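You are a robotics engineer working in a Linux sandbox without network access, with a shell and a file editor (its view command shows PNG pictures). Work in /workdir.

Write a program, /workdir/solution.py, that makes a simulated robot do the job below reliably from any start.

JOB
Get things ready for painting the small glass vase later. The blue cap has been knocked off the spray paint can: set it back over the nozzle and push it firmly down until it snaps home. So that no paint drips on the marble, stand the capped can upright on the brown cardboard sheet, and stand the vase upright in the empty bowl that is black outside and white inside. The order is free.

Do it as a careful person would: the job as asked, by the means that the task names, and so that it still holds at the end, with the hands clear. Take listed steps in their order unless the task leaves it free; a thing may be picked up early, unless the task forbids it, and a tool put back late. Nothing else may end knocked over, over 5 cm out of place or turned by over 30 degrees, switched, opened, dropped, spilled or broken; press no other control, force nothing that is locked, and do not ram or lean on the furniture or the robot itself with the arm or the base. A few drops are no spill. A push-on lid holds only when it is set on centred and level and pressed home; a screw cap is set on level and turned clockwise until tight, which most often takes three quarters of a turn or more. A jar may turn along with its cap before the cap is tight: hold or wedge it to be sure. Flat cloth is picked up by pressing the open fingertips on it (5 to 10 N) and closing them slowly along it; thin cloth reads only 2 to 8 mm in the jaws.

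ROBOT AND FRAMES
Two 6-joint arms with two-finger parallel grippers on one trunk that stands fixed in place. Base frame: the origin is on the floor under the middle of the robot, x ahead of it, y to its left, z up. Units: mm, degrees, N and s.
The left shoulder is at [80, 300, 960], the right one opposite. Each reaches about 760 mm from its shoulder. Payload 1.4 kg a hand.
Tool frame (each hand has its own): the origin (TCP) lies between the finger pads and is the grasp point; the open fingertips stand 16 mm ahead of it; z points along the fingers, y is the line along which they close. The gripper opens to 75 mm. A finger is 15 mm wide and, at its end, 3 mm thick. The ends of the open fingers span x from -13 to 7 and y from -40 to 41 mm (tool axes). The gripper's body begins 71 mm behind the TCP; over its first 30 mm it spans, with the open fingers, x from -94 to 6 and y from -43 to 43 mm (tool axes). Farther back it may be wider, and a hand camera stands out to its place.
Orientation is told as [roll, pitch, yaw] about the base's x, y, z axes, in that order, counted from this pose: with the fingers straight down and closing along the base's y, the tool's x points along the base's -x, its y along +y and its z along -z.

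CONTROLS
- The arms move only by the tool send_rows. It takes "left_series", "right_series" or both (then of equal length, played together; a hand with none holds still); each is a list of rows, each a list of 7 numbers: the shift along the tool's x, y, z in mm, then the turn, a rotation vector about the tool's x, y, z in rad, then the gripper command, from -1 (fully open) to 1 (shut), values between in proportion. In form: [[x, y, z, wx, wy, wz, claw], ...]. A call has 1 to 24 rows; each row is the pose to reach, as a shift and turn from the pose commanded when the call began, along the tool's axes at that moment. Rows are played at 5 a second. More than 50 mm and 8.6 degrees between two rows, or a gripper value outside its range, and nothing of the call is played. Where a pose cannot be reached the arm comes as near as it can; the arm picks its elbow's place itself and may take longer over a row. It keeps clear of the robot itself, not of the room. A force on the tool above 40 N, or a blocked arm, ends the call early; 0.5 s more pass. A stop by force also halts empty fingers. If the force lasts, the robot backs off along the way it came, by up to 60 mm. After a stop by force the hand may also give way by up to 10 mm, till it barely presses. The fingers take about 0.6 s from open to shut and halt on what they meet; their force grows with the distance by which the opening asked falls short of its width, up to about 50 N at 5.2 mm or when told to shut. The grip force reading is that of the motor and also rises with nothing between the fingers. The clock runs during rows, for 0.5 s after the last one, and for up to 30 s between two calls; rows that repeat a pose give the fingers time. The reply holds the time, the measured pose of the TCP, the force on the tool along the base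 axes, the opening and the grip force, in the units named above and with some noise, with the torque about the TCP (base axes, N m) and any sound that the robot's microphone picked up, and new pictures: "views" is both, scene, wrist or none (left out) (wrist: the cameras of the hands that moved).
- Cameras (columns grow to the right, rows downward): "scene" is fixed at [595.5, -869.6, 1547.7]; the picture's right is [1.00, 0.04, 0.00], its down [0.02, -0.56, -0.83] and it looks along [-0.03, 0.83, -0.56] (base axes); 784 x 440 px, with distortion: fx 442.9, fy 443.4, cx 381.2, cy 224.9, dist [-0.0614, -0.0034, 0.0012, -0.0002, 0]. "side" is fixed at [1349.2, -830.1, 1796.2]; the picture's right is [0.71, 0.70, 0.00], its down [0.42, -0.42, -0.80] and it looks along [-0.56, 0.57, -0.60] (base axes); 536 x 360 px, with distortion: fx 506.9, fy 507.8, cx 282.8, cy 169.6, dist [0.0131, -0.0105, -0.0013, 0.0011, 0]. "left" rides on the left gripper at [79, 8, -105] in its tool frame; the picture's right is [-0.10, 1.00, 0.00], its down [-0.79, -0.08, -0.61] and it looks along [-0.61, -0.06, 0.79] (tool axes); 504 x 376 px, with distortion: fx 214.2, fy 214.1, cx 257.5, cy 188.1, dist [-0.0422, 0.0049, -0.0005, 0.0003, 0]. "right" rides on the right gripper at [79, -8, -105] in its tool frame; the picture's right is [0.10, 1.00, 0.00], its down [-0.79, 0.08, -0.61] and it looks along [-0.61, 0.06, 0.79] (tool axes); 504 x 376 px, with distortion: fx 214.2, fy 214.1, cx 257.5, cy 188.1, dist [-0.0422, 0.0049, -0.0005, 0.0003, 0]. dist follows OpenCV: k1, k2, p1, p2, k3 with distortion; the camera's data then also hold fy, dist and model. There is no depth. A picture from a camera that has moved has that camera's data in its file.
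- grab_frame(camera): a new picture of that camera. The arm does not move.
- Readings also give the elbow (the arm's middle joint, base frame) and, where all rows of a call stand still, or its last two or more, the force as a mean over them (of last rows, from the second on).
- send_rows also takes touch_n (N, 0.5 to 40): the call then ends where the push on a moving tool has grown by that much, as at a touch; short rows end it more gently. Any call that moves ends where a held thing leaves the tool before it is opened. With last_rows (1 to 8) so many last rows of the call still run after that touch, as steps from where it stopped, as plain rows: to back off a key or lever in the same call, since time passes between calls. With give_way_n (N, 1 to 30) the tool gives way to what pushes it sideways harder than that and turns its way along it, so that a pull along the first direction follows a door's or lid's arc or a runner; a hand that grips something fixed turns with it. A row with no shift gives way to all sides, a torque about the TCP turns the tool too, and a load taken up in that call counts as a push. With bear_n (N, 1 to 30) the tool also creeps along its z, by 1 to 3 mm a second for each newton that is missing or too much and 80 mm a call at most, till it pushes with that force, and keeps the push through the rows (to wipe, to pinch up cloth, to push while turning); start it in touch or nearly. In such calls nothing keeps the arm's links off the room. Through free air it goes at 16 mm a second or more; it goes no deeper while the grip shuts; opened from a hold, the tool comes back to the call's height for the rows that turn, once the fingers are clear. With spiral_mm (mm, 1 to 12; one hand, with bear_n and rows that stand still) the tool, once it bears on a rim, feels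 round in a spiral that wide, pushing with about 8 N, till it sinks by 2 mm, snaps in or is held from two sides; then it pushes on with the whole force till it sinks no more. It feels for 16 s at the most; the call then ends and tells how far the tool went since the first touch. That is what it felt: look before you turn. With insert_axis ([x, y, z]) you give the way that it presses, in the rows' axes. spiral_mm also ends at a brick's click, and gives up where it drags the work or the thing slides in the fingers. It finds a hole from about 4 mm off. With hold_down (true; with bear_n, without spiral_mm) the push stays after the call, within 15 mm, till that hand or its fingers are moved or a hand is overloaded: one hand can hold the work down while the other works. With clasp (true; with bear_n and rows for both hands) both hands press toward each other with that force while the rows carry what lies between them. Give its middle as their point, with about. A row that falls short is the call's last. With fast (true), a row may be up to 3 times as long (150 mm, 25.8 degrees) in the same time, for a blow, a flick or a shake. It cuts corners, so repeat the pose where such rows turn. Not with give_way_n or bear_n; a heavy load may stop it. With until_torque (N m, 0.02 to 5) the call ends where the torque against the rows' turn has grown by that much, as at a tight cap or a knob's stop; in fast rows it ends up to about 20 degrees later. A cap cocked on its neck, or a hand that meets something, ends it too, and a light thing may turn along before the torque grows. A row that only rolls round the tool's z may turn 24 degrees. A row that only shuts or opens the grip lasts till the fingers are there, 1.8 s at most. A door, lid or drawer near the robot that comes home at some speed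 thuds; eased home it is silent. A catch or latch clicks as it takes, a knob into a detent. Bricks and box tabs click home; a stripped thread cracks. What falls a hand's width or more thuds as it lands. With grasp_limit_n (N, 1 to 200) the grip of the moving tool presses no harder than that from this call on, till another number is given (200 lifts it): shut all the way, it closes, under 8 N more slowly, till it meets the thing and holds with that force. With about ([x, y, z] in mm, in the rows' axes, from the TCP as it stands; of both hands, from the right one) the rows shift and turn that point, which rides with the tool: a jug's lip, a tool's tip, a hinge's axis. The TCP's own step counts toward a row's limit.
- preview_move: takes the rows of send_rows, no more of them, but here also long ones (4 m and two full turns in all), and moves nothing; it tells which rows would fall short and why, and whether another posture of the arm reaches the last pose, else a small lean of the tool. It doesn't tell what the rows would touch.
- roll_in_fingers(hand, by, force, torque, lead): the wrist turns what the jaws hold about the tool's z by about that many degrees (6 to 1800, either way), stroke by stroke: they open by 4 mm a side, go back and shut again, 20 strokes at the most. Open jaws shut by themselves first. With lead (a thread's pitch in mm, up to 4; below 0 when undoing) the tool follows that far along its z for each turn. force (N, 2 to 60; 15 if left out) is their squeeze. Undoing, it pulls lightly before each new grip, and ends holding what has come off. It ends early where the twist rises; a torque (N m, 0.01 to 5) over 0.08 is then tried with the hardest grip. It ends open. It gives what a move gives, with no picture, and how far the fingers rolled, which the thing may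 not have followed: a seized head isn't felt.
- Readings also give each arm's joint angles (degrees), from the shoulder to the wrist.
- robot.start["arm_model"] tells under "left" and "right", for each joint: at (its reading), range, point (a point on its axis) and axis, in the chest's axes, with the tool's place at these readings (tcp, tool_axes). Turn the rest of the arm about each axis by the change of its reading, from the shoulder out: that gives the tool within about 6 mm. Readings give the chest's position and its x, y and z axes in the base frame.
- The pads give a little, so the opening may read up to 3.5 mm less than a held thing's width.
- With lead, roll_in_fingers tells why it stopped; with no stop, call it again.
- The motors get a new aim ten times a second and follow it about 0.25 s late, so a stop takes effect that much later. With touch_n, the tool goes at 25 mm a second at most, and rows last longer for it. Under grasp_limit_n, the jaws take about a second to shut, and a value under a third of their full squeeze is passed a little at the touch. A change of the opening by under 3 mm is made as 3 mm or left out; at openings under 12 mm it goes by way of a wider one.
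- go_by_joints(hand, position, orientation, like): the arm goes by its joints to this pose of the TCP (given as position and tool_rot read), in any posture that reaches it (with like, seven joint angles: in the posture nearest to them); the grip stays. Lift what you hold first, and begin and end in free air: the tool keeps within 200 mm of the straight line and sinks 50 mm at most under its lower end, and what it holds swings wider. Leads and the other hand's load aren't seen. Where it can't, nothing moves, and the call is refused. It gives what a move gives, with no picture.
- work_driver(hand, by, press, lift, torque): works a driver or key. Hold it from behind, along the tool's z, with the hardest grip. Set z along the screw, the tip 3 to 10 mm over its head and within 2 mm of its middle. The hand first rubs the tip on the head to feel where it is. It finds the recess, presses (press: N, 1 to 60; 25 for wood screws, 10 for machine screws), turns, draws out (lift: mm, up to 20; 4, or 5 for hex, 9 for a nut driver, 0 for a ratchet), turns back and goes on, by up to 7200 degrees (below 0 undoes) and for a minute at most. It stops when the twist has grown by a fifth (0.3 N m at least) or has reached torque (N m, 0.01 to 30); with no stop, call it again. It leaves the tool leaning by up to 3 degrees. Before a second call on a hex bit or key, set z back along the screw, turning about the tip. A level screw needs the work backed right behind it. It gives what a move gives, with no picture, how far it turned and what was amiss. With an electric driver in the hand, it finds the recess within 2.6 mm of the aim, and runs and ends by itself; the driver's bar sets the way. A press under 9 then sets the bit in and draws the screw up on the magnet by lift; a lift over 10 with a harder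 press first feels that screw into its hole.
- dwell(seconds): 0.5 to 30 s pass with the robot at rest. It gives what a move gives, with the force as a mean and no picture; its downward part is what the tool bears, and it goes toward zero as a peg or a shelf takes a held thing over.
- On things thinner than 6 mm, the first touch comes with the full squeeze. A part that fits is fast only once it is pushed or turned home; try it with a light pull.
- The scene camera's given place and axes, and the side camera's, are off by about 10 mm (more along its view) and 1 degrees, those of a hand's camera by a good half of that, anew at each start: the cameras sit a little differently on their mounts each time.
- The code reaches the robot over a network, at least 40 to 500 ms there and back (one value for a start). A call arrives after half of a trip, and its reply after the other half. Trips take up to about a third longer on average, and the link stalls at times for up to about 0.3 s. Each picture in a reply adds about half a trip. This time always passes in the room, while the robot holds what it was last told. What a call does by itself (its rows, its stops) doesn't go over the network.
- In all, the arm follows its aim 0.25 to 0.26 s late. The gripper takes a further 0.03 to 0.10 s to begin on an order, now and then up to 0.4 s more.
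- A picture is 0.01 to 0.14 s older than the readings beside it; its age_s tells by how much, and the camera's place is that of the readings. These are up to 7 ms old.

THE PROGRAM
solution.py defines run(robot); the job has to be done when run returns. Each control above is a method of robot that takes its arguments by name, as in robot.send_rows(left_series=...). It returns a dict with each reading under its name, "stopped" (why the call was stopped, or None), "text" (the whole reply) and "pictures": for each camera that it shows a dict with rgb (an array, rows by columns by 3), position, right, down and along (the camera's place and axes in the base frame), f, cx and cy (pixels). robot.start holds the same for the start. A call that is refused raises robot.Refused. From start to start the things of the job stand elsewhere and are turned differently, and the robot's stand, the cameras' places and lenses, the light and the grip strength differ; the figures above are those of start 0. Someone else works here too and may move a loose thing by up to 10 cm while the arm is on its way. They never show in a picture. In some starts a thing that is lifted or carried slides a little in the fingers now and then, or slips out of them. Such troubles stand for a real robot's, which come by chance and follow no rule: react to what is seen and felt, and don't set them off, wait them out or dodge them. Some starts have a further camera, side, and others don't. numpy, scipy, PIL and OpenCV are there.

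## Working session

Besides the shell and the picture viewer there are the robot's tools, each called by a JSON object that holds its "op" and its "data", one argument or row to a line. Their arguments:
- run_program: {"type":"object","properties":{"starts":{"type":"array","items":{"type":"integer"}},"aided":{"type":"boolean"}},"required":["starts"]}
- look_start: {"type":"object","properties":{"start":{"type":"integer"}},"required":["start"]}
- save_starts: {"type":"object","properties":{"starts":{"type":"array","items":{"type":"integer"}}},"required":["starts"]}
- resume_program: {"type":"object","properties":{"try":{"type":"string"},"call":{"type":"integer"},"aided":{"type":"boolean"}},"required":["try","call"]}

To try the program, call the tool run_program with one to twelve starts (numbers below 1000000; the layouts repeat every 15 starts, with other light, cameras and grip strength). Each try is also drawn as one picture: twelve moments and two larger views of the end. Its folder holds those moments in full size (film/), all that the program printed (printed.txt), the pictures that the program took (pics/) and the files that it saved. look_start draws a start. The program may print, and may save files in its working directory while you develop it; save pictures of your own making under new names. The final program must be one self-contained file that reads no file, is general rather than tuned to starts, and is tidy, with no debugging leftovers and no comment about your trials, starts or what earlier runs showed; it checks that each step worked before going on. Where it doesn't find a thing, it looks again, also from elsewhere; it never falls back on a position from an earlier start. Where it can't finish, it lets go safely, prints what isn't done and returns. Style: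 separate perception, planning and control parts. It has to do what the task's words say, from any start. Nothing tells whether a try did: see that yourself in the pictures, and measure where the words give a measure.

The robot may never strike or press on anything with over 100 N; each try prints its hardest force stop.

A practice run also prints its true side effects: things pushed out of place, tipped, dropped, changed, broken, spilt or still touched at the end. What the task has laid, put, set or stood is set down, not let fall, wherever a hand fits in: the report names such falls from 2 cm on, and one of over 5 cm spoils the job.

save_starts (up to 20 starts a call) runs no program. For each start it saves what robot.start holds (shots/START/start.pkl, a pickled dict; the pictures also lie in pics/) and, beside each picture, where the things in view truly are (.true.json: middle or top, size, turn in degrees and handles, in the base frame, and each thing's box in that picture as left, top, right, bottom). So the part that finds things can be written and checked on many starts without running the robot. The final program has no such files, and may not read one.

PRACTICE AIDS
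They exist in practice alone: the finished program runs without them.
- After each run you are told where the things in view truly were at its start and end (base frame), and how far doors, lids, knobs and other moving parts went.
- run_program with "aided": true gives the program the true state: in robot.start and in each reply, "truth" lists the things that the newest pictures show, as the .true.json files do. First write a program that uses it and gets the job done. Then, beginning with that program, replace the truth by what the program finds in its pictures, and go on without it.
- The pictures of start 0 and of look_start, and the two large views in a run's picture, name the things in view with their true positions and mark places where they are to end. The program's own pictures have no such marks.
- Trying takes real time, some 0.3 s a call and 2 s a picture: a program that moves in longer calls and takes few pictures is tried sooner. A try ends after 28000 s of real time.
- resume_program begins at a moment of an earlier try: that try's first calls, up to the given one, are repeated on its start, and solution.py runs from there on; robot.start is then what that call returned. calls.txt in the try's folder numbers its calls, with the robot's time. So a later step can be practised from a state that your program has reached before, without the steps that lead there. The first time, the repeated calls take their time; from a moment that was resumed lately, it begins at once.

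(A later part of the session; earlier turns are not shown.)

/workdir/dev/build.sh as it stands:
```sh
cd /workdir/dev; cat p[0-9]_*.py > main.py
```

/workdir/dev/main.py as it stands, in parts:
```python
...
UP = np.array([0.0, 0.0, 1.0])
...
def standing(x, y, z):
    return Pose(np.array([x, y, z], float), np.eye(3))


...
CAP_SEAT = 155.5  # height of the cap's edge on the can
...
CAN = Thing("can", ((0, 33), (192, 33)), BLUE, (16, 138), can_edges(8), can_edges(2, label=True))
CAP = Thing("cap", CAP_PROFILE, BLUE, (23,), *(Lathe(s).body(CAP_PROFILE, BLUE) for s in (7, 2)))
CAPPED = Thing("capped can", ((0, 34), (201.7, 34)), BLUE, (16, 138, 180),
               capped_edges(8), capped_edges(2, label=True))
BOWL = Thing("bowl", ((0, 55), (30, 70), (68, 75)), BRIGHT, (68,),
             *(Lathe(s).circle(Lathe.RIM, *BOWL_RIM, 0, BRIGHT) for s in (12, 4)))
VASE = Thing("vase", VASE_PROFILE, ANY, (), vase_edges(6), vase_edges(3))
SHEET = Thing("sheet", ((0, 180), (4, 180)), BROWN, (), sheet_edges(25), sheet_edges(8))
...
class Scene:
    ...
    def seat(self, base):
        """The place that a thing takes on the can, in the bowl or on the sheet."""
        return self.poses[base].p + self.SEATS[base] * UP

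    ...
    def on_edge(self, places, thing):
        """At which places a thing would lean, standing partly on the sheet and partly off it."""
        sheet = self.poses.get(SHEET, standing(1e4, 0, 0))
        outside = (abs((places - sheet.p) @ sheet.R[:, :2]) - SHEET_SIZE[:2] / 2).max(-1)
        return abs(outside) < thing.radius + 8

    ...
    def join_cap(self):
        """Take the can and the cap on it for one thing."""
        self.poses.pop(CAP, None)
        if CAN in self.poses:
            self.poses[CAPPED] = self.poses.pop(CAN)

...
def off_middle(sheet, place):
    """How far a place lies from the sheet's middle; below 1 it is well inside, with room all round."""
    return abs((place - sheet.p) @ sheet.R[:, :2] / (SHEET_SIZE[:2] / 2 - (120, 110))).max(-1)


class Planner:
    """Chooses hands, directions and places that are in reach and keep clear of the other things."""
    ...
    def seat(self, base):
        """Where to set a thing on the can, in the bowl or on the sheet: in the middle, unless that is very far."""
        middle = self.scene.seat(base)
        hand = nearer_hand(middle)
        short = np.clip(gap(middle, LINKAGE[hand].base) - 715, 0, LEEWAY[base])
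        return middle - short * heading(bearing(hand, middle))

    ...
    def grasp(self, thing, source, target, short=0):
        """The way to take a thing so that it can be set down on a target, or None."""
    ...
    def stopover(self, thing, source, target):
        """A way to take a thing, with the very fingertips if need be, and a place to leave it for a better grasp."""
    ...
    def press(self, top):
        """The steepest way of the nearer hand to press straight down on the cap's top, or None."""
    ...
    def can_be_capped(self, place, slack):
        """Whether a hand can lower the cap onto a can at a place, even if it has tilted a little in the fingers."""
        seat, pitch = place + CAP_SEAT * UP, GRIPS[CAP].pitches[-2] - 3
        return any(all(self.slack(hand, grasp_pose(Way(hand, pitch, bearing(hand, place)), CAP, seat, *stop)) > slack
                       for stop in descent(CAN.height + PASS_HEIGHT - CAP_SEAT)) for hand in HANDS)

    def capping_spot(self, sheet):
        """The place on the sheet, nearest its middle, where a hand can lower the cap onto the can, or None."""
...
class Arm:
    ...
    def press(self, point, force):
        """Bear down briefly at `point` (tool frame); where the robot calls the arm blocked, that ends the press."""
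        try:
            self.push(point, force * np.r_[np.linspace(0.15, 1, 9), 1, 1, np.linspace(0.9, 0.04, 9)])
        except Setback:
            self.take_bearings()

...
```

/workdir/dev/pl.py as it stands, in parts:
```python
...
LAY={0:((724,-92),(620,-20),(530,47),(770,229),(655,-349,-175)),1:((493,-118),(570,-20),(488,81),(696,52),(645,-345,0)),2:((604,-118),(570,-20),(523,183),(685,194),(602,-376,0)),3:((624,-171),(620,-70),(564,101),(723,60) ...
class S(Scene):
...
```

```bash
cd /workdir/dev; cat > pl2.py <<'EOF'
from pl import *
import pl,collections
A=np.array([[np.array(LAY[k][i][:2])-LAY[k][1] for i in range(5)] for k in LAY],float)
lo,hi=A.min(0)-20,A.max(0)+20
rng=np.random.default_rng(int(sys.argv[1])); C=collections.Counter()
def fetch(P,s,thing,target,tag):
    w=P.grasp(thing,s.poses[thing].p,target)
    if w: return w
    w,st=P.stopover(thing,s.poses[thing].p,target)
    C[tag+(' stopover' if w else ' FAIL')]+=1
    if not w: print(tag,'FAIL',L,target)
    return w
for n in range(150):
    while True:
        cap=np.array([rng.choice([420,470,520,570,620,620]),rng.choice([-70,-20,-20,-20,30,130])])
        p=cap+rng.uniform(lo,hi); p[1]=cap
        if min(np.linalg.norm(p[i]-p[j])-r for i,j,r in((0,1,95),(2,1,100),(2,3,150),(1,3,130),(0,2,120),(0,3,150)))>0 and p[0,1]-p[4,1]>190 and p[:,0].min()>cap[0]-105: break
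    L=LAY[99]=tuple(tuple(map(int,q)) for q in p[:4])+((*map(int,p[4]),int(rng.choice([0,0,0,90]))),)
    s=S(99); P=Planner(s); sh=s.poses[SHEET]; spot=P.capping_spot(sh); can=s.poses[CAN].p
    C['n']+=1
    no_gain = spot is None or off_middle(sh, can) < 1 or off_middle(sh, spot) > 0.9
    if no_gain and not s.on_edge(can,CAN) and P.can_be_capped(can,10) and P.grasp(CAP,s.poses[CAP].p,can+CAP_SEAT*UP): spot=can; C['inplace']+=1
    elif spot is None: C['nospot FAIL']+=1; print('nospot',L); continue
    else: fetch(P,s,CAN,spot,'can')
    s.poses[CAN]=standing(*spot); fetch(P,s,CAP,spot+CAP_SEAT*UP,'cap'); s.join_cap()
    if not P.press(spot+CAPPED.height*UP): C['press FAIL']+=1; print('press',L,spot)
    if off_middle(sh,spot)>=1: t=P.seat(SHEET); fetch(P,s,CAPPED,t,'capped'); s.poses[CAPPED]=standing(*t)
    fetch(P,s,VASE,P.seat(BOWL),'vase')
print(C)
EOF
(python3 pl2.py 1 > o1.txt &  python3 pl2.py 2 > o2.txt; wait); cat o1.txt o2.txt | cut -c1-200
```

```text
nospot ((725, -88), (620, 30), (552, 131), (719, 198), (738, -305, 0))
nospot ((745, -22), (620, 130), (543, 215), (756, 360), (737, -250, 0))
nospot ((563, 2), (620, 130), (584, 259), (756, 349), (710, -211, 90))
vase FAIL ((715, -93), (620, -20), (649, 211), (785, 61), (704, -384, 90)) [770.  66. 918.]
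Counter({'n': 150, 'cap stopover': 7, 'can stopover': 6, 'inplace': 6, 'nospot FAIL': 3, 'vase stopover': 2, 'vase FAIL': 1})
nospot ((759, -106), (620, 30), (628, 266), (769, 110), (735, -316, 90))
can FAIL ((756, 93), (620, 130), (544, 264), (737, 348), (696, -239, 0)) [ 606. -279.  914.]
nospot ((624, -68), (620, 30), (604, 226), (744, 153), (738, -351, 0))
can FAIL ((780, -23), (620, 30), (533, 204), (691, 144), (631, -347, 0)) [ 601. -347.  914.]
Counter({'n': 150, 'inplace': 9, 'cap stopover': 9, 'nospot FAIL': 2, 'can FAIL': 2, 'vase stopover': 2, 'can stopover': 1})
```

```bash
cd /workdir/dev; sh build.sh; wc -l p*.py main.py; cat p3_plan.py
```

```text
   191 p0_head.py
   563 p1_see.py
    62 p2_cal.py
   180 p2_scene.py
   328 p3_plan.py
   171 p4_ctl.py
   558 p5_job.py
    19 pl.py
    29 pl2.py
     9 plot.py
  2053 main.py
  4163 total
# ======================================================================================
# Planning: which hand, from where, and by which route
# ======================================================================================

Grip = namedtuple("Grip", "height depth pitches force openings weight run_in skews", defaults=[(0,)])
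Way = namedtuple("Way", "hand pitch azimuth roll short", defaults=[0, 0])  # short: of the grip's usual depth

# depth: how far the grasp point goes past the thing's axis
# run_in: the stops of the approach, as distances behind and above the grasp
GRIPS = {
    CAN: Grip(120, 3, (70, 75, 65, 80, 84, 88), 42, (60, 70), 4.0, ((190, 70), (145, 35), (100, 10), (55, 0), (0, 0))),
    CAP: Grip(CAP_WAIST, 6, (50, 46, 54, 58, 61), 4, (48, 67), 0.1,
              ((170, 130), (130, 90), (90, 50), (55, 15), (0, 0))),
    VASE: Grip(95, 4, (66, 70, 75, 79, 82, 86), 15, (26, 42), 1.5, ((190, 80), (140, 45), (95, 15), (50, 3), (0, 0))),
}
GRIPS[CAPPED] = GRIPS[CAN]
SHORTEST = {CAN: 10, CAPPED: 10, CAP: 26, VASE: 8}  # by how much a grasp may fall short of its depth
LEEWAY = {CAN: 0, BOWL: 16, SHEET: 35}  # how far off the middle of these a thing may be set down
LIGHT_GRIP = 4  # under this force the vase, held by its lip, swings upright
BY_LIP = Grip(111, -4, range(15, 61, 5), 9, (26, 42), 1.0, ((110, 45), (75, 15), (40, 0), (15, 0), (0, 0)))
BY_BELLY = [Grip(30, -3, range(15, 61, 5), 12, (60, 73), 1.5, ((140, 70), (100, 30), (60, 0), (35, 0), (0, 0)),
                 (0, 15)),
            Grip(17, -6, range(48, 67, 3), 12, (58, 73), 1.2, ((140, 70), (100, 30), (60, 6), (30, 4), (0, 4)),
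                 (0, 15))]
HANGING_PITCH = 60
CARRY_HEIGHT = 28  # of a carried thing's foot over the counter
PASS_HEIGHT = 16  # of a carried thing's foot over the nozzle or the bowl's rim
FINGERTIP = np.array([7.0, 0.0, 15.0])  # the edge that presses the cap, in the tool frame
HARDEST_PRESS = 40
EYE, GAZE = np.array([79.0, 0.0, -105.0]), np.array([-0.61, 0.0, 0.79])  # of a hand's camera

HAND_HULL = np.concatenate([
    [(x, side * y, z) for side in (-1, 1) for x, y, z in
     ((7, 40, 15), (-6, 40, 13), (7, 45, -13), (-37, 40, -23), (7, 54, -35), (7, 63, -60), (-20, 63, -60))],
    box((7, 7, 1), (-20, 20, 3), (-65, -65, 1)),
    box((-94, 6, 5), (-43, 43, 4), (-71, -101, 2)),
    box((-80, -8, 3), (-36, 36, 3), (-130, -190, 3)),
    box((68, 100, 2), (-30, 30, 3), (-121, -121, 1)),
    box((30, 85, 3), (-30, 30, 3), (-95, -95, 1)),
])


def hull_with(thing, held):
    """Points on the outside of the hand and of the thing that it holds, in the tool frame."""
    rings = [np.interp(max(z, 30), *thing.profile) * heading(a) + z * UP
             for a in range(0, 360, 45) for z in (0, thing.height / 2, thing.height)]
    return np.concatenate([HAND_HULL, np.array(rings) @ held.R.T + held.p])


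def clearance(pose, hull, others):
    """The least distance between a hull and the things that stand about."""
    points = hull @ pose.R.T + pose.p
    return min((thing.distance(where, points).min() for thing, where in others.items()), default=np.inf)


def bearing(hand, place):
    return azimuth_of(place - LINKAGE[hand].base)


def nearer_hand(place):
    return min(HANDS, key=lambda hand: gap(place, LINKAGE[hand].base))


def polar(hand, radius, inward, height, pitch):
    """A pose by its distance from the shoulder and its angle towards the other arm's side."""
    azimuth = -inward if hand == "left" else inward
    return Pose(LINKAGE[hand].base * [1, 1, 0] + radius * heading(azimuth) + height * UP,
                tool_axes(azimuth, pitch))


def perch(hand, towards=None, radius=300, aside=0):
    """A pose above everything on the counter, facing a place or else straight ahead."""
    azimuth = 0 if towards is None else np.clip(bearing(hand, towards) + aside, -45, 45)
    return polar(hand, radius, -azimuth if hand == "left" else azimuth, 1170, 50)


def aimed(pose, point, within):
    """The pose, dipped as far as it takes to have a point within so many degrees of the camera's gaze."""
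    azimuth = azimuth_of(pose.R[:, 2])
    for pitch in np.arange(np.degrees(np.arccos(-pose.R[2, 2])), 31, -2):
        pose = Pose(pose.p, tool_axes(azimuth, pitch))
        if unit(point - pose.p - pose.R @ EYE) @ pose.R @ GAZE > np.cos(np.radians(within)):
            break
    return pose


def overlook(hand, place, radius=300, aside=0):
    return aimed(shifted(perch(hand, place, radius, aside), -20 * UP), place, 28)


def pose_at(way, point, back=0, up=0):
    """The hand's pose behind and above a point; it rises where it cannot come farther back."""
    room = max(0, gap(point, LINKAGE[way.hand].base) - 255)
    return Pose(point - min(back, room) * heading(way.azimuth) + (up + max(0, back - room) / 2) * UP,
                tool_axes(way.azimuth, way.pitch))


def extra_height(thing, pitch):
    """How much higher than usual a standing thing is gripped, for the hand's camera to stay off the counter."""
    return max(0, 10 - (HAND_HULL @ tool_axes(0, pitch)[2]).min() - GRIPS[thing].height)


def grasp_pose(way, thing, place, back=0, up=0):
    """The hand's pose on its way to a grasp; farther off it dips so as to keep the thing's foot in view."""
    grip = GRIPS[thing]
    height, depth = grip.height + extra_height(thing, way.pitch), grip.depth - way.short
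    point = place + height * UP + depth * heading(way.azimuth)
    if back < 90:
        return pose_at(way, point, back, up)
    pose = pose_at(way, point, max(back, gap(point, LINKAGE[way.hand].base) - 610), up)
    return aimed(pose, place - thing.radius * heading(way.azimuth), 37)


def pinch_pose(way, grip, pose, back=0, up=0):
    """The hand's pose on its way, along its fingers, to a grasp of a fallen thing."""
    axes = tool_axes(way.azimuth, way.pitch, way.roll)
    return Pose(on_axis(pose, grip.height) + (grip.depth - back) * axes[:, 2] + up * UP, axes)


def raising(way, start, lying):
    """The hand's poses that draw the fallen vase's lip up over its belly; the hand tilts along with it."""
    lip = relative(start, standing(*on_axis(lying, LIP_HEIGHT))).p
    tilt, poses = (way.pitch - HANGING_PITCH) * (1 - abs(way.roll) / 45), []
    for rise, share in ((0.7, 0.4), (1.5, 0.75), (5, 1)):
        axes = start.R @ euler("y", share * tilt)
        reach = (LIP_HEIGHT - BELLY_HEIGHT + 5) * unit(lying.R[:, 2] + rise * UP)
        poses.append(Pose(on_axis(lying, BELLY_HEIGHT) + reach - axes @ lip, axes))
    return poses


def descent(headroom):
    """The stops, as distances behind and above a place, by which a thing comes down on it."""
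    return (25, headroom), (13, min(headroom, 37))


def press_pose(way, top, back=0, up=0):
    return pose_at(way, top - tool_axes(way.azimuth, way.pitch) @ FINGERTIP, back, up)


def off_middle(sheet, place):
    """How far a place lies from the sheet's middle; below 1 it is well inside, with room all round."""
    return abs((place - sheet.p) @ sheet.R[:, :2] / (SHEET_SIZE[:2] / 2 - (120, 110))).max(-1)


class Planner:
    """Chooses hands, directions and places that are in reach and keep clear of the other things."""

    def __init__(self, scene):
        self.scene = scene

    def joints(self, hand, pose):
        return LINKAGE[hand].joints_for(pose, self.scene.errors[hand], Linkage.FOREARM_BEND)

    def slack(self, hand, pose):
        return LINKAGE[hand].slack(self.joints(hand, pose))

    def merit(self, hand, poses, thing, hull=HAND_HULL):
        """Above 0 where all poses are in reach and touch nothing but `thing`; 20 where so with ease."""
        others = self.scene.others(thing)
        return min(20, *(min(1.5 * (self.slack(hand, pose) - 3), clearance(pose, hull, others) - 4)
                         for pose in poses))

    def seat(self, base):
        """Where to set a thing on the can, in the bowl or on the sheet: in the middle, unless that is very far."""
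        middle = self.scene.seat(base)
        hand = nearer_hand(middle)
        short = np.clip(gap(middle, LINKAGE[hand].base) - 715, 0, LEEWAY[base])
        return middle - short * heading(bearing(hand, middle))

    def headroom(self, thing, place):
        """How high over a place a thing is free to move sideways."""
        return max([CARRY_HEIGHT] + [pose.p[2] + other.height + PASS_HEIGHT - place[2]
                                     for other, pose in self.scene.others(thing).items()
                                     if gap(pose.p, place) < other.radius])

    def best_way(self, hand, pitch, thing, place, stops, short=0):
        """The merit of the best direction from which to hold a thing at a place, and that way."""
        options = []
        for swing in (0, -12, 12, -24, 24, -36, 36):
            way = Way(hand, pitch, bearing(hand, place) + swing, short=short)
            merit = self.merit(hand, [grasp_pose(way, thing, place, *stop) for stop in stops], thing)
            options.append((merit - 0.15 * abs(swing), way))
        return max(options, key=lambda option: option[0])

    def taking(self, hand, pitch, thing, place, short):
        stops = *GRIPS[thing].run_in, (12, self.headroom(thing, place))
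        return self.best_way(hand, pitch, thing, place, stops, short)

    def setting(self, hand, pitch, thing, place):
        return self.best_way(hand, pitch, thing, place, (*descent(self.headroom(thing, place)), (0, 0), (80, 10)))

    def grasp(self, thing, source, target, short=0):
        """The way to take a thing so that it can be set down on a target, or None."""
        options = []
        for hand in HANDS:
            for rank, pitch in enumerate(GRIPS[thing].pitches):
                setting, _ = self.setting(hand, pitch, thing, target)
                if setting > 0:
                    taking, way = self.taking(hand, pitch, thing, source, short)
                    far = gap(source, LINKAGE[hand].base) + gap(target, LINKAGE[hand].base)
                    cost = 2 * rank + far / 100 + 3 * extra_height(thing, pitch)
                    options += [(min(taking, setting) - cost, way)] * int(taking > 0)
        return max(options, key=lambda option: option[0])[1] if options else None

    def pinch(self, grip, pose, hands=HANDS):
        """The merit of the best way to take the fallen vase by a grip, and that way; below 0 if there is none."""
        point, options = on_axis(pose, grip.height), [(-np.inf, None)]
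        fingers = HAND_HULL[:, 2] > -30
        for hand, swing, pitch, askew in product(hands, range(-88, 89, 8), grip.pitches, grip.skews):
            azimuth = bearing(hand, point) + swing
            x, y, _ = pose.R[:, 2] @ tool_axes(azimuth, pitch)
            square = np.degrees(np.arctan(y / x))  # the roll that sets the jaws square to the vase
            skew = min(askew, abs(square))
            way = Way(hand, pitch, azimuth, square - np.copysign(skew, square))
            grasp = pinch_pose(way, grip, pose, *grip.run_in[-1])
            if abs(way.roll) > 45 or self.slack(hand, grasp) < 0:
                continue
            points = HAND_HULL @ grasp.R.T + grasp.p
            over = points[:, 2] - self.scene.level
            merit = min(12, 4 + self.merit(hand, [grasp, pinch_pose(way, grip, pose, 50)], VASE),
                        VASE.distance(pose, points[~fingers]).min() - 4, over[~fingers].min() - 8,
                        3 * over[fingers].min())
            options += [(merit / (1 + skew / 20 + abs(way.roll) / 60 + pitch / 200), way)] * int(merit > 0)
        return max(options, key=lambda option: option[0])

    def is_free(self, places, thing, margin):
        return (self.scene.room(places, thing) > margin) & ~self.scene.on_edge(places, thing)

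    def free_places(self, thing, near, margin, inset=0):
        """Places with room for a thing, the nearest first; they lie among those where things have stood."""
        low, high = self.scene.ground()
        places = lattice(low + (inset, 0), high, 20, [self.scene.level])
        places = places[self.is_free(places, thing, margin)]
        return places[np.argsort(gap(places.T, near))]

    def relaying(self, way, grip, pose, least):
        """The hand's pose that lays the vase where its lip can be taken with more than the `least` merit, or None."""
        grasp = pinch_pose(way, grip, pose, *grip.run_in[-1])
        held, best = relative(grasp, pose), (least, None)
        hull = hull_with(VASE, held)
        for place in self.free_places(VASE, LINKAGE[way.hand].base, 60)[:45:4]:
            for swing in (-75, -50, -25, 0, 25, 50, 75):
                there = Pose(np.r_[place[:2], grasp.p[2]],
                             tool_axes(bearing(way.hand, place) + swing, way.pitch, way.roll))
                laid = compose(there, held)
                if (self.inland(upright(laid, LIP_HEIGHT)) > 0
                        and self.merit(way.hand, [there], VASE, hull) > 6):
                    merit = self.pinch(BY_LIP, laid, [way.hand])[0] - abs(swing) / 75
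                    best = max(best, (merit, there), key=lambda option: option[0])
            if best[0] > 7:
                break
        return best[1]

    def stopover(self, thing, source, target):
        """A way to take a thing, with the very fingertips if need be, and a place to leave it for a better grasp."""
        places = [np.r_[(source + share * (target - source))[:2], self.scene.level] for share in (0.4, 0.25, 0.55, 0.7)]
        places += list(self.free_places(thing, source, 70, 40)[:60:10])
        places = [place for place in places if self.is_free(place, thing, 70) and self.grasp(thing, place, target)]
        for short, place in product(np.linspace(0, SHORTEST[thing], 3), places):
            if way := self.grasp(thing, source, place, short):
                return way, place
        return None, None

    def resting_place(self, hand, pitch, thing, near):
        """Where to stand a held thing for the time being: the nearest free place in reach, else right below."""
        for place in self.free_places(thing, near, thing.radius + 25, thing.radius):
            if self.setting(hand, pitch, thing, place)[0] > 3:
                return place
        return np.r_[near[:2], self.scene.level]

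    def inland(self, pose):
        """How far a pose lies, at the least, from the counter's front edge."""
        return pose.p[0] - self.scene.ground()[0][0]

    def staging(self, hand, start, low, over, thing, base, hull):
        """The pose, as high as `low`, from which a thing is best raised beside its base to come `over` it."""
        options = []
        for angle, room in product(range(105, 256, 15), (20, 32)):
            aside = (base.radius + thing.radius + room) * heading(azimuth_of(over.R[:, 2]) + angle)
            foot, head = shifted(low, aside), shifted(over, aside)
            merit = min(14, self.merit(hand, [between(foot, head, t) for t in (0, 0.3, 0.6, 1)], thing, hull))
            options.append((merit + min(self.inland(foot), 120) / 12 - gap(start.p, foot.p) / 30 - room / 12, foot))
        return max(options, key=lambda option: option[0])[1]

    def route(self, hand, start, goal, thing, hull):
        """Poses that lead from start to goal, as low and as straight as the things about allow."""
        across = unit(np.cross(goal.p - start.p, UP))
        options = []
        for rise, aside in ((None, 0), (0, 0), (0, 70), (0, -70), (50, 0), (110, 0), (170, 0)):
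            poses = [goal]
            if rise is not None:
                top = max(start.p[2], goal.p[2]) + rise
                first, last = (shifted(pose, (top - pose.p[2]) * UP) for pose in (start, goal))
                poses = [first, shifted(between(first, last, 0.5), aside * across), last, goal]
            samples = [between(a, b, t) for a, b in zip([start] + poses, poses) for t in np.linspace(0.1, 1, 10)]
            risk = (rise or 0) / 8 + max(0, 20 - min(map(self.inland, samples))) if thing else 0
            options.append((self.merit(hand, samples, thing, hull) - len(options) - risk, poses))
        poses = max(options, key=lambda option: option[0])[1]
        return [b for a, b in zip([start] + poses, poses) if np.linalg.norm(b.p - a.p) > 3 or b is goal]

    def press(self, top):
        """The steepest way of the nearer hand to press straight down on the cap's top, or None."""
        hand = nearer_hand(top)
        for pitch in range(46, 84, 3):
            way = Way(hand, pitch, bearing(hand, top))
            touch = press_pose(way, top)
            q = self.joints(hand, touch)
            pressing = q - LINKAGE[hand].give(q, FINGERTIP, HARDEST_PRESS * UP)
            if LINKAGE[hand].slack(pressing) > 4 and self.merit(hand, [touch, shifted(touch, 25 * UP)], CAPPED) > 8:
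                return way
        return None

    def can_be_capped(self, place, slack):
        """Whether a hand can lower the cap onto a can at a place, even if it has tilted a little in the fingers."""
        seat, pitch = place + CAP_SEAT * UP, GRIPS[CAP].pitches[-2] - 3
        return any(all(self.slack(hand, grasp_pose(Way(hand, pitch, bearing(hand, place)), CAP, seat, *stop)) > slack
                       for stop in descent(CAN.height + PASS_HEIGHT - CAP_SEAT)) for hand in HANDS)

    def capping_spot(self, sheet):
        """The place on the sheet, nearest its middle, where a hand can lower the cap onto the can, or None."""
        corner = SHEET_SIZE[:2] / 2 - 50
        spots = lattice(-corner, corner, 10, [SHEET_SIZE[2]]) @ sheet.R.T + sheet.p
        for spot in spots[np.argsort(off_middle(sheet, spots) + gap(spots.T, sheet.p) / 200)]:
            if self.scene.room(spot, CAN) > 90 and self.can_be_capped(spot, 14):
                return spot
        return None
```

```bash
cd /workdir/dev; cat p5_job.py
```

```text
# ======================================================================================
# The job
# ======================================================================================

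MOUNT_POSES = (310, 0, 1220, 72), (310, 20, 1230, 80), (310, -15, 1200, 62)
SURVEY_POSES = (330, 15, 1160, 55), (300, 35, 1170, 43), (250, 8, 1140, 32)
SECOND_LOOK_POSES = (360, 42, 1165, 52), (280, 28, 1150, 31), (330, -15, 1160, 40)
CLOSE_LOOKS = (410, 0), (320, -20), (320, 20)
SPEEDS = {None: 150, CAP: 60, VASE: 60, CAN: 40, CAPPED: 40}  # of a hand, by what it carries


class Hand:
    """What one hand can do with its eye on the work: fetch a thing, carry it and set it down."""

    def __init__(self, link, scene, planner, name):
        self.link, self.scene, self.planner, self.name = link, scene, planner, name
        self.arm = Arm(link, name, scene.errors)
        self.thing = self.grip = self.held = None  # what it holds, how, and its pose in the tool frame
        self.askew = False  # the held cap has tilted in the fingers

    def look(self):
        return self.scene.view(self.name)

    def rise(self):
        """From wherever it starts, come up in front of the counter and learn the camera's mount."""
        x, y, z = self.arm.pose.p
        self.arm.move(Pose(np.array([min(x, 330), y, max(z, 1010)]), tool_axes(0, 12)))
        self.arm.move(polar(self.name, 250, 0, 1140, 33))
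        for pose in MOUNT_POSES:
            self.arm.move(polar(self.name, *pose))
            if self.scene.learn_mount(self.name):
                break

    def look_from(self, poses):
        views = []
        for pose in poses:
            self.arm.move(pose)
            views.append(self.look())
        self.park()
        return views

    def look_at(self, place):
        return self.look_from([overlook(self.name, place)])[0]

    def hull(self):
        return hull_with(self.thing, self.held) if self.thing else HAND_HULL

    def travel(self, goal):
        for pose in self.planner.route(self.name, self.arm.pose, goal, self.thing, self.hull()):
            self.arm.move(pose, SPEEDS[self.thing])

    def is_low(self):
        return self.arm.pose.p[2] < perch(self.name).p[2] - 40

    def back_out(self):
        here = self.arm.pose
        level = here.p[2] > self.scene.level + 88 and lean(here) < 138
        back, up = (85, 10) if level else (45, 75)
        self.arm.move(Pose(pose_at(Way(self.name, 0, azimuth_of(here.R[:, 2])), here.p, back, up).p, here.R), 70)

    def park(self):
        if self.is_low():
            self.travel(perch(self.name, self.arm.pose.p))
        if np.linalg.norm(self.arm.pose.p - perch(self.name).p) > 15:
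            self.arm.move(perch(self.name))

    def watch(self, thing, limit=20, view=None):
        """Look again for a thing that the hand is making for."""
        moved = self.scene.spot(thing, view or self.look())
        if moved is None:
            self.scene.lose(thing)
            raise Setback(f"the {thing.name} is not where it was")
        if moved > limit:
            raise Setback(f"the {thing.name} is {moved:.0f} mm from where it was")

    def take(self, thing, grip, approach):
        """Close in on a thing, looking again at each stop, and grip it.

        `approach` gives the hand's pose for the thing's pose and a stop.
        """
        poses = self.scene.poses
        self.arm.move(perch(self.name, poses[thing].p))
        self.travel(approach(poses[thing], *grip.run_in[0]))
        self.watch(thing, 30)
        for stop in grip.run_in[1:]:
            move = self.arm.settle if stop[0] < 80 else self.arm.move
            move(approach(poses[thing], *stop), 70)
            self.watch(thing)
        grasp = approach(poses[thing], *grip.run_in[-1])
        if np.linalg.norm(self.arm.pose.p - grasp.p) > 3:
            self.arm.settle(grasp, 40)
        self.arm.grip(SHUT, grip.force)
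        self.thing, self.grip, self.held = thing, grip, relative(self.arm.pose, poses[thing])
        self.held = shifted(self.held, on_axis(self.held, grip.height) * [0, -1, 0])
        self.check_grip()

    def fetch(self, thing, way):
        grip = GRIPS[thing]
        self.take(thing, grip, lambda pose, *stop: grasp_pose(way, thing, pose.p, *stop))
        self.held = Pose(self.held.p, self.held.R @ euler("z", way.azimuth))
        self.arm.lift(self.planner.headroom(thing, self.scene.poses[thing].p),
                      on_axis(self.held, 0.4 * thing.height), grip.weight)
        self.check_hold()

    def draw_nearer(self, way, grip, there):
        """Take the fallen vase by its belly and lay it down again with the hand at `there`."""
        self.take(VASE, grip, partial(pinch_pose, way, grip))
        there = Pose(np.r_[there.p[:2], self.arm.pose.p[2]], there.R)
        self.arm.lift(CARRY_HEIGHT, on_axis(self.held, 0.4 * VASE.height), grip.weight)
        self.travel(shifted(there, CARRY_HEIGHT * UP))
        self.check_grip()
        self.set_down(there)
        self.watch(VASE, 40)
        self.park()

    def stand_up(self, way):
        """Raise the fallen vase by its lip, so lightly that it swings upright, and stand it on the counter."""
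        self.take(VASE, BY_LIP, partial(pinch_pose, way, BY_LIP))
        lip = on_axis(self.held, LIP_HEIGHT)
        self.arm.load = lip, -0.7 * UP
        for pose in raising(way, self.arm.pose, compose(self.arm.pose, self.held)):
            self.arm.move(pose, 50)
            self.hang(lip)
        self.arm.lift(self.planner.headroom(VASE, compose(self.arm.pose, self.held).p), lip, GRIPS[VASE].weight)
        self.arm.move(Pose(self.arm.pose.p, tool_axes(way.azimuth, HANGING_PITCH)), 50)
        self.hang(lip)
        self.check_hold()
        self.put_back()

    def hang(self, lip):
        """Take the vase to hang straight down from its lip (tool frame)."""
        here = self.arm.pose
        self.held = relative(here, Pose(here.p + here.R @ lip - LIP_HEIGHT * UP, euler("z", azimuth_of(here.R[:, 2]))))

    def holds(self):
        low, high = self.grip.openings
        return low < self.link.opening(self.name) < high

    def check_grip(self):
        if not self.holds():
            raise Setback(f"the jaws read {self.link.opening(self.name):.0f} mm, not the {self.thing.name}'s width")

    def check_hold(self):
        """Make sure that the thing is still held and see how it sits now; gives the picture.

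        A vase that does not hang straight is let swing upright.
        """
        for loosened in (False, True):
            view = self.look()
            self.check_grip()
            pose = self.scene.in_hand(self.thing, view, compose(self.arm.pose, self.held), self.grip.height)
            if self.thing is not VASE or loosened or pose and lean(pose) < 11:
                break
            self.arm.grip(SHUT, LIGHT_GRIP)
        if self.arm.is_relieved():
            pose = standing(*self.arm.pose.p[:2], self.scene.level)
        if pose:
            self.note_hold(pose)
        return view

    def note_hold(self, pose):
        """Take the held thing to be at a pose. A tilted cap is put down as if level, for the counter levels it."""
        thing, askew = self.thing, self.thing is CAP and lean(pose) > 7
        self.held = relative(self.arm.pose, upright(pose, CAP_WAIST) if askew else pose)
        if pose.p[2] < self.scene.level + 9:
            self.set_down(self.arm.pose, leeway=120)
            raise Setback(f"the {thing.name} has slid down in the fingers to the counter")
        if askew and not self.askew:
            self.askew = True
            raise Setback(f"the cap leans by {lean(pose):.0f} degrees in the fingers")

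    def holding_at(self, way, place, back=0, up=0):
        """The hand's pose that has the held thing upright behind and above a place."""
        foot, axes = pose_at(way, place, back, up)
        axes = righting(axes @ self.held.R[:, 2]) @ axes
        return Pose(foot - axes @ self.held.p, axes)

    def level_pitch(self):
        """The hand's pitch at which the held thing is upright."""
        return np.degrees(np.arccos(-self.held.R[2, 2]))

    def way_to(self, place):
        merit, way = self.planner.setting(self.name, self.level_pitch(), self.thing, place)
        if merit < -10:
            raise Setback(f"the hand cannot take the {self.thing.name} to its place as it holds it")
        return way

    def set_down(self, pose, leeway=25):
        """Lower the hand to a pose, and on by up to `leeway` till something bears the thing; then let go."""
        point, force = self.arm.load
        if self.grip in (GRIPS[VASE], BY_LIP):
            self.arm.grip(SHUT, LIGHT_GRIP)
        lowest = pose.p[2] - leeway
        while True:
            self.arm.move(pose, 25)
            before = self.arm.pose.p[2]
            self.arm.push(point, np.linspace(force[2], 1.5, 7)[1:])
            sunk = before - self.arm.pose.p[2]
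            if sunk < 6:
                break
            pose = shifted(pose, -sunk * UP)
            if pose.p[2] < lowest:
                raise Setback(f"nothing bears the {self.thing.name}")
        self.arm.push(point, [0])
        left = compose(self.arm.pose, self.held)
        self.scene.poses[self.thing] = left if self.grip in BY_BELLY else upright(left, 0)
        self.release()
        self.back_out()

    def carry_to(self, place, leeway=25):
        """Take the held thing to a free place and stand it there."""
        way = self.way_to(place)
        self.travel(self.holding_at(way, place, up=CARRY_HEIGHT))
        self.check_hold()
        self.arm.settle(self.holding_at(way, place, up=15), 40, across=3)
        self.set_down(self.holding_at(way, place), leeway)

    def deliver(self, place):
        """Stand the held thing on a free place, see that it stands there and withdraw."""
        thing = self.thing
        self.carry_to(place)
        self.watch(thing)
        self.park()

    def holding_over(self, way, base, back=0, up=0):
        """The hand's pose that has the held thing behind and above its seat on another thing."""
        return self.holding_at(way, self.planner.seat(base), back, up)

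    def carry_beside(self, base):
        """Take the held thing, low over the counter, to the side of the thing that it is to go on; gives the way."""
        seat = self.planner.seat(base)
        way = self.way_to(seat)
        low = self.holding_at(way, np.r_[seat[:2], self.scene.level], up=CARRY_HEIGHT)
        over = self.holding_at(way, seat, up=self.planner.headroom(self.thing, seat))
        self.travel(self.planner.staging(self.name, self.arm.pose, low, over, self.thing, base, self.hull()))
        return way

    def carry_over(self, way, base):
        """Raise the held thing and bring it over its seat on the thing beside it."""
        first, second = descent(self.planner.headroom(self.thing, self.planner.seat(base)))
        over = self.holding_over(way, base, *first)
        self.arm.settle(Pose(np.r_[self.arm.pose.p[:2], over.p[2]], over.R), SPEEDS[self.thing], across=8)
        for stop in (first, second):
            self.check_hold()
            self.arm.move(self.holding_over(way, base, *stop), SPEEDS[self.thing])

    def put_back(self):
        """Leave the held thing on the counter nearby."""
        pose = compose(self.arm.pose, self.held)
        if self.grip in BY_BELLY:
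            height = on_axis(pose, BELLY_HEIGHT)[2] - BELLY_HEIGHT - self.scene.level
            return self.set_down(shifted(self.arm.pose, -height * UP))
        below = np.r_[pose.p[:2], self.scene.level]
        rise = below[2] + self.planner.headroom(self.thing, below) - pose.p[2]
        self.arm.move(shifted(self.arm.pose, max(0, rise) * UP), 40)
        self.carry_to(self.planner.resting_place(self.name, self.level_pitch(), self.thing, pose.p), leeway=80)

    def forget_load(self):
        self.thing = self.grip = self.held = None
        self.askew, self.arm.load = False, NO_LOAD

    def release(self):
        self.forget_load()
        self.arm.grip(OPEN)

    def recover(self):
        """After a setback: put back what is still held, and come clear with the jaws open."""
        if self.thing:
            self.link.call("dwell", seconds=1)
            if not self.holds():
                self.scene.poses[self.thing] = compose(self.arm.pose, self.held)
                self.scene.lose(self.thing)
                self.forget_load()
        self.arm.take_bearings()
        if self.thing:
            self.put_back()
        elif self.arm.claw != OPEN or self.is_low():
            self.release()
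            self.back_out()
        self.park()


class Job:
    """The goals, each worked towards from whatever state the things are in."""

    ATTEMPTS = 12

    def __init__(self, robot):
        self.link = Link(robot)
        self.scene = Scene(self.link)
        self.planner = Planner(self.scene)
        self.hands = {name: Hand(self.link, self.scene, self.planner, name) for name in HANDS}
        self.stuck = False

    @property
    def can(self):
        return CAPPED if self.has_snapped() else CAN

    # ---- looking

    def fixed_views(self):
        return [self.scene.view(camera) for camera in self.scene.fixed]

    def look_about(self, poses):
        return [view for name, hand in self.hands.items()
                for view in hand.look_from([polar(name, *pose) for pose in poses])] + self.fixed_views()

    def has_surveyed(self):
        return bool(self.scene.poses)

    def survey(self):
        for hand in self.hands.values():
            hand.rise()
        views = []
        for poses in (SURVEY_POSES, SECOND_LOOK_POSES):
            if len(self.scene.poses) < len(LANDMARKS):
                views += self.look_about(poses)
                self.scene.calibrate(views)
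        for thing in (SHEET, VASE):
            self.search(thing, views)

    def look_closely(self, place):
        return [view for name, hand in self.hands.items()
                for view in hand.look_from([overlook(name, place, *where) for where in
                                            CLOSE_LOOKS[:3 if name == nearer_hand(place) else 1]])]

    def search(self, thing, views):
        """Look for a thing in the views; a vase that seems to have fallen is then looked at more closely."""
        if self.scene.search(thing, views) and is_fallen(self.scene.poses[thing]):
            belly = on_axis(self.scene.poses[thing], BELLY_HEIGHT)
            self.scene.lose(thing)
            self.scene.search(thing, self.look_closely(belly) + self.fixed_views(), 75)

    def pose_of(self, thing):
        """Where a thing is; if that is not known, it is looked for from several sides."""
        for poses in (SURVEY_POSES, SECOND_LOOK_POSES):
            if thing not in self.scene.poses:
                self.search(thing, self.look_about(poses))
        if thing not in self.scene.poses:
            raise Impasse(f"the {thing.name} is nowhere to be seen")
        return self.scene.poses[thing]

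    def place_of(self, thing):
        return self.pose_of(thing).p

    def seat(self, base):
        self.pose_of(base)
        return self.planner.seat(base)

    def glance(self, *things):
        """Look from above whether things are still in their places; gives the picture."""
        place = self.place_of(things[0])
        view = self.hands[nearer_hand(place)].look_at(place)
        for thing in things:
            if thing in self.scene.poses and self.scene.spot(thing, view) is None:
                self.scene.lose(thing)
            self.place_of(thing)
        return view

    def confirm(self, thing, busy):
        """Make sure, with other cameras than that of the busy hand, that a thing has not been moved."""
        place, seen = self.place_of(thing), None
        for camera in self.scene.fixed + [name for name in HANDS if name != busy.name]:
            view = self.hands[camera].look_at(place) if camera in HANDS else self.scene.view(camera)
            seen = self.scene.sight(thing, view) or seen
            if seen and gap(seen.p, place) < 18:
                return
        self.scene.poses[thing] = seen or self.scene.poses[thing]
        raise Setback(f"the {thing.name} is not seen where it was")

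    # ---- moving things

    def fetch(self, thing, target):
        """Pick a thing up so that it can go to a target, by way of a stopover if need be; gives the hand."""
        if is_fallen(self.pose_of(thing)):
            self.stand_vase_up()
        way = self.planner.grasp(thing, self.place_of(thing), target)
        if not way:
            way, stopover = self.planner.stopover(thing, self.place_of(thing), target)
            if not way:
                raise Impasse(f"no hand can take the {thing.name} from where it stands to its place", thing)
            self.hands[way.hand].fetch(thing, way)
            self.hands[way.hand].deliver(stopover)
            return self.fetch(thing, target)
        self.hands[way.hand].fetch(thing, way)
        return self.hands[way.hand]

    def move(self, thing, place):
        self.fetch(thing, place).deliver(place)

    # ---- the cap

    def bring_can_in_reach(self):
        """Have the can where it can be capped, and in the middle of the sheet if that is such a place."""
        can, cap, sheet = self.place_of(CAN), self.place_of(CAP), self.pose_of(SHEET)
        spot = self.planner.capping_spot(sheet)
        if spot is not None and gap(spot, can) < 25 and self.planner.can_be_capped(can, 6):
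            return
        no_gain = spot is None or off_middle(sheet, can) < 1 or off_middle(sheet, spot) > 0.9
        if (no_gain and not self.scene.on_edge(can, CAN) and self.planner.can_be_capped(can, 10)
                and self.planner.grasp(CAP, cap, self.seat(CAN))):
            return
        if spot is None:
            raise Impasse("there is no place in reach to cap the can")
        self.move(CAN, spot)

    def put_cap_on(self):
        hand = self.fetch(CAP, self.seat(CAN))
        way = hand.carry_beside(CAN)
        hand.watch(CAN, 25, hand.check_hold())
        hand.carry_over(way, CAN)
        for back, up in ((5, 24), (0, 14), (0, 6)):
            self.scene.spot(CAN, hand.check_hold(), 12)
            hand.arm.settle(hand.holding_over(way, CAN, back, up), 40, across=3 if back else 1.2)
        self.scene.spot(CAN, hand.check_hold(), 12)
        hand.set_down(hand.holding_over(way, CAN))
        if not self.scene.cap_on_can(hand.look()):
            raise Setback("the cap does not sit level on the can")

    def press_cap(self):
        def top():
            return self.place_of(CAPPED) + CAPPED.height * UP

        way = self.planner.press(top())
        if not way:
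            raise Impasse("no hand can press on the cap")
        hand = self.hands[way.hand]
        hand.travel(press_pose(way, top(), 70, 20))
        hand.arm.grip(0.5)
        hand.watch(CAPPED)
        hand.arm.settle(press_pose(way, top(), up=12), 60, across=2)
        hand.watch(CAPPED)
        for force in range(24, HARDEST_PRESS + 1, 4):
            hand.arm.settle(press_pose(way, top(), up=5), 20, across=1.5)
            hand.arm.move(press_pose(way, top(), up=-1), 15)
            hand.arm.press(FINGERTIP, force)
            if self.has_snapped():
                break
        hand.arm.move(press_pose(way, top(), up=20), 40)
        hand.back_out()
        hand.arm.grip(OPEN)
        hand.watch(CAPPED)
        hand.park()
        if not self.has_snapped():
            raise Setback("the cap did not snap home")

    def has_snapped(self):
        return any("snap" in sound for sound in self.link.heard)

    def can_is_capped(self):
        if self.has_snapped():
            self.scene.join_cap()
        return self.has_snapped()

    def cap_can(self):
        if CAP not in self.scene.poses:
            self.scene.cap_on_can(self.glance(CAN))
        if gap(self.place_of(CAP), self.place_of(CAN)) > CAN.radius:
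            self.bring_can_in_reach()
        self.put_cap_on()
        self.scene.join_cap()
        try:
            self.press_cap()
        finally:
            if not self.has_snapped():
                self.scene.part_cap()

    # ---- the can

    def can_is_on_sheet(self):
        self.glance(SHEET, self.can)
        return off_middle(self.scene.poses[SHEET], self.place_of(self.can)) < 1

    def stand_can_on_sheet(self):
        self.move(self.can, self.seat(SHEET))

    # ---- the vase

    def vase_is_in_bowl(self):
        view = self.glance(BOWL)
        if VASE in self.scene.poses and gap(self.place_of(VASE), self.place_of(BOWL)) > BOWL.radius:
            return False
        self.scene.lose(VASE)
        return self.scene.vase_in_bowl([view] + self.fixed_views())

    def draw_vase_nearer(self, merit):
        """Lay the fallen vase where its lip can be taken with a better merit, if there is a way."""
        for grip in BY_BELLY:
            _, way = self.planner.pinch(grip, self.pose_of(VASE))
            there = way and self.planner.relaying(way, grip, self.pose_of(VASE), max(0, merit + 1.5))
            if there:
                return self.hands[way.hand].draw_nearer(way, grip, there)

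    def stand_vase_up(self):
        """Raise the fallen vase; where its lip is hard to reach, it is first drawn nearer."""
        merit, way = self.planner.pinch(BY_LIP, self.pose_of(VASE))
        if merit < 4:
            self.draw_vase_nearer(merit)
            merit, way = self.planner.pinch(BY_LIP, self.pose_of(VASE))
        if not way:
            raise Impasse("the vase lies where no hand can take its lip", VASE)
        hand = self.hands[way.hand]
        hand.stand_up(way)
        hand.watch(VASE, 30)
        hand.park()

    def stand_vase_in_bowl(self):
        hand = self.fetch(VASE, self.seat(BOWL))
        way = hand.carry_beside(BOWL)
        self.confirm(BOWL, hand)
        hand.carry_over(way, BOWL)
        self.confirm(BOWL, hand)
        hand.arm.settle(hand.holding_over(way, BOWL, up=18), 50, across=2)
        hand.set_down(hand.holding_over(way, BOWL))
        hand.park()

    # ---- seeing it through

    def recover(self):
        """Have both hands empty and clear of everything; tells whether they are."""
        for _ in range(5):
            try:
                for hand in self.hands.values():
                    hand.recover()
                return True
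            except Setback as setback:
                print("Setback while clearing:", setback)
        return False

    def pursue(self, is_reached, work):
        """Work till a goal is seen to be reached, anew after each setback; tells whether it is."""
        attempts = self.ATTEMPTS
        while attempts >= 0 and not self.stuck:
            try:
                if is_reached():
                    return True
                if attempts:
                    work()
            except Setback as setback:
                print("Setback:", setback)
                if isinstance(setback, Impasse):
                    attempts -= 4
                    self.scene.lose(setback.thing)
                self.stuck = not self.recover()
            attempts -= 1
        return False


def run(robot):
    job = Job(robot)
    goals = {"the cap is not snapped onto the can": (job.can_is_capped, job.cap_can),
             "the can does not stand on the sheet": (job.can_is_on_sheet, job.stand_can_on_sheet),
             "the vase does not stand in the bowl": (job.vase_is_in_bowl, job.stand_vase_in_bowl)}
    undone = list(goals)
    if job.pursue(job.has_surveyed, job.survey):
        reached = [lack for lack, goal in goals.items() if job.pursue(*goal)]
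        undone = [lack for lack, goal in goals.items() if lack not in reached or not job.pursue(*goal)]
    print("Not done: " + "; ".join(undone) if undone else "Done.")
```

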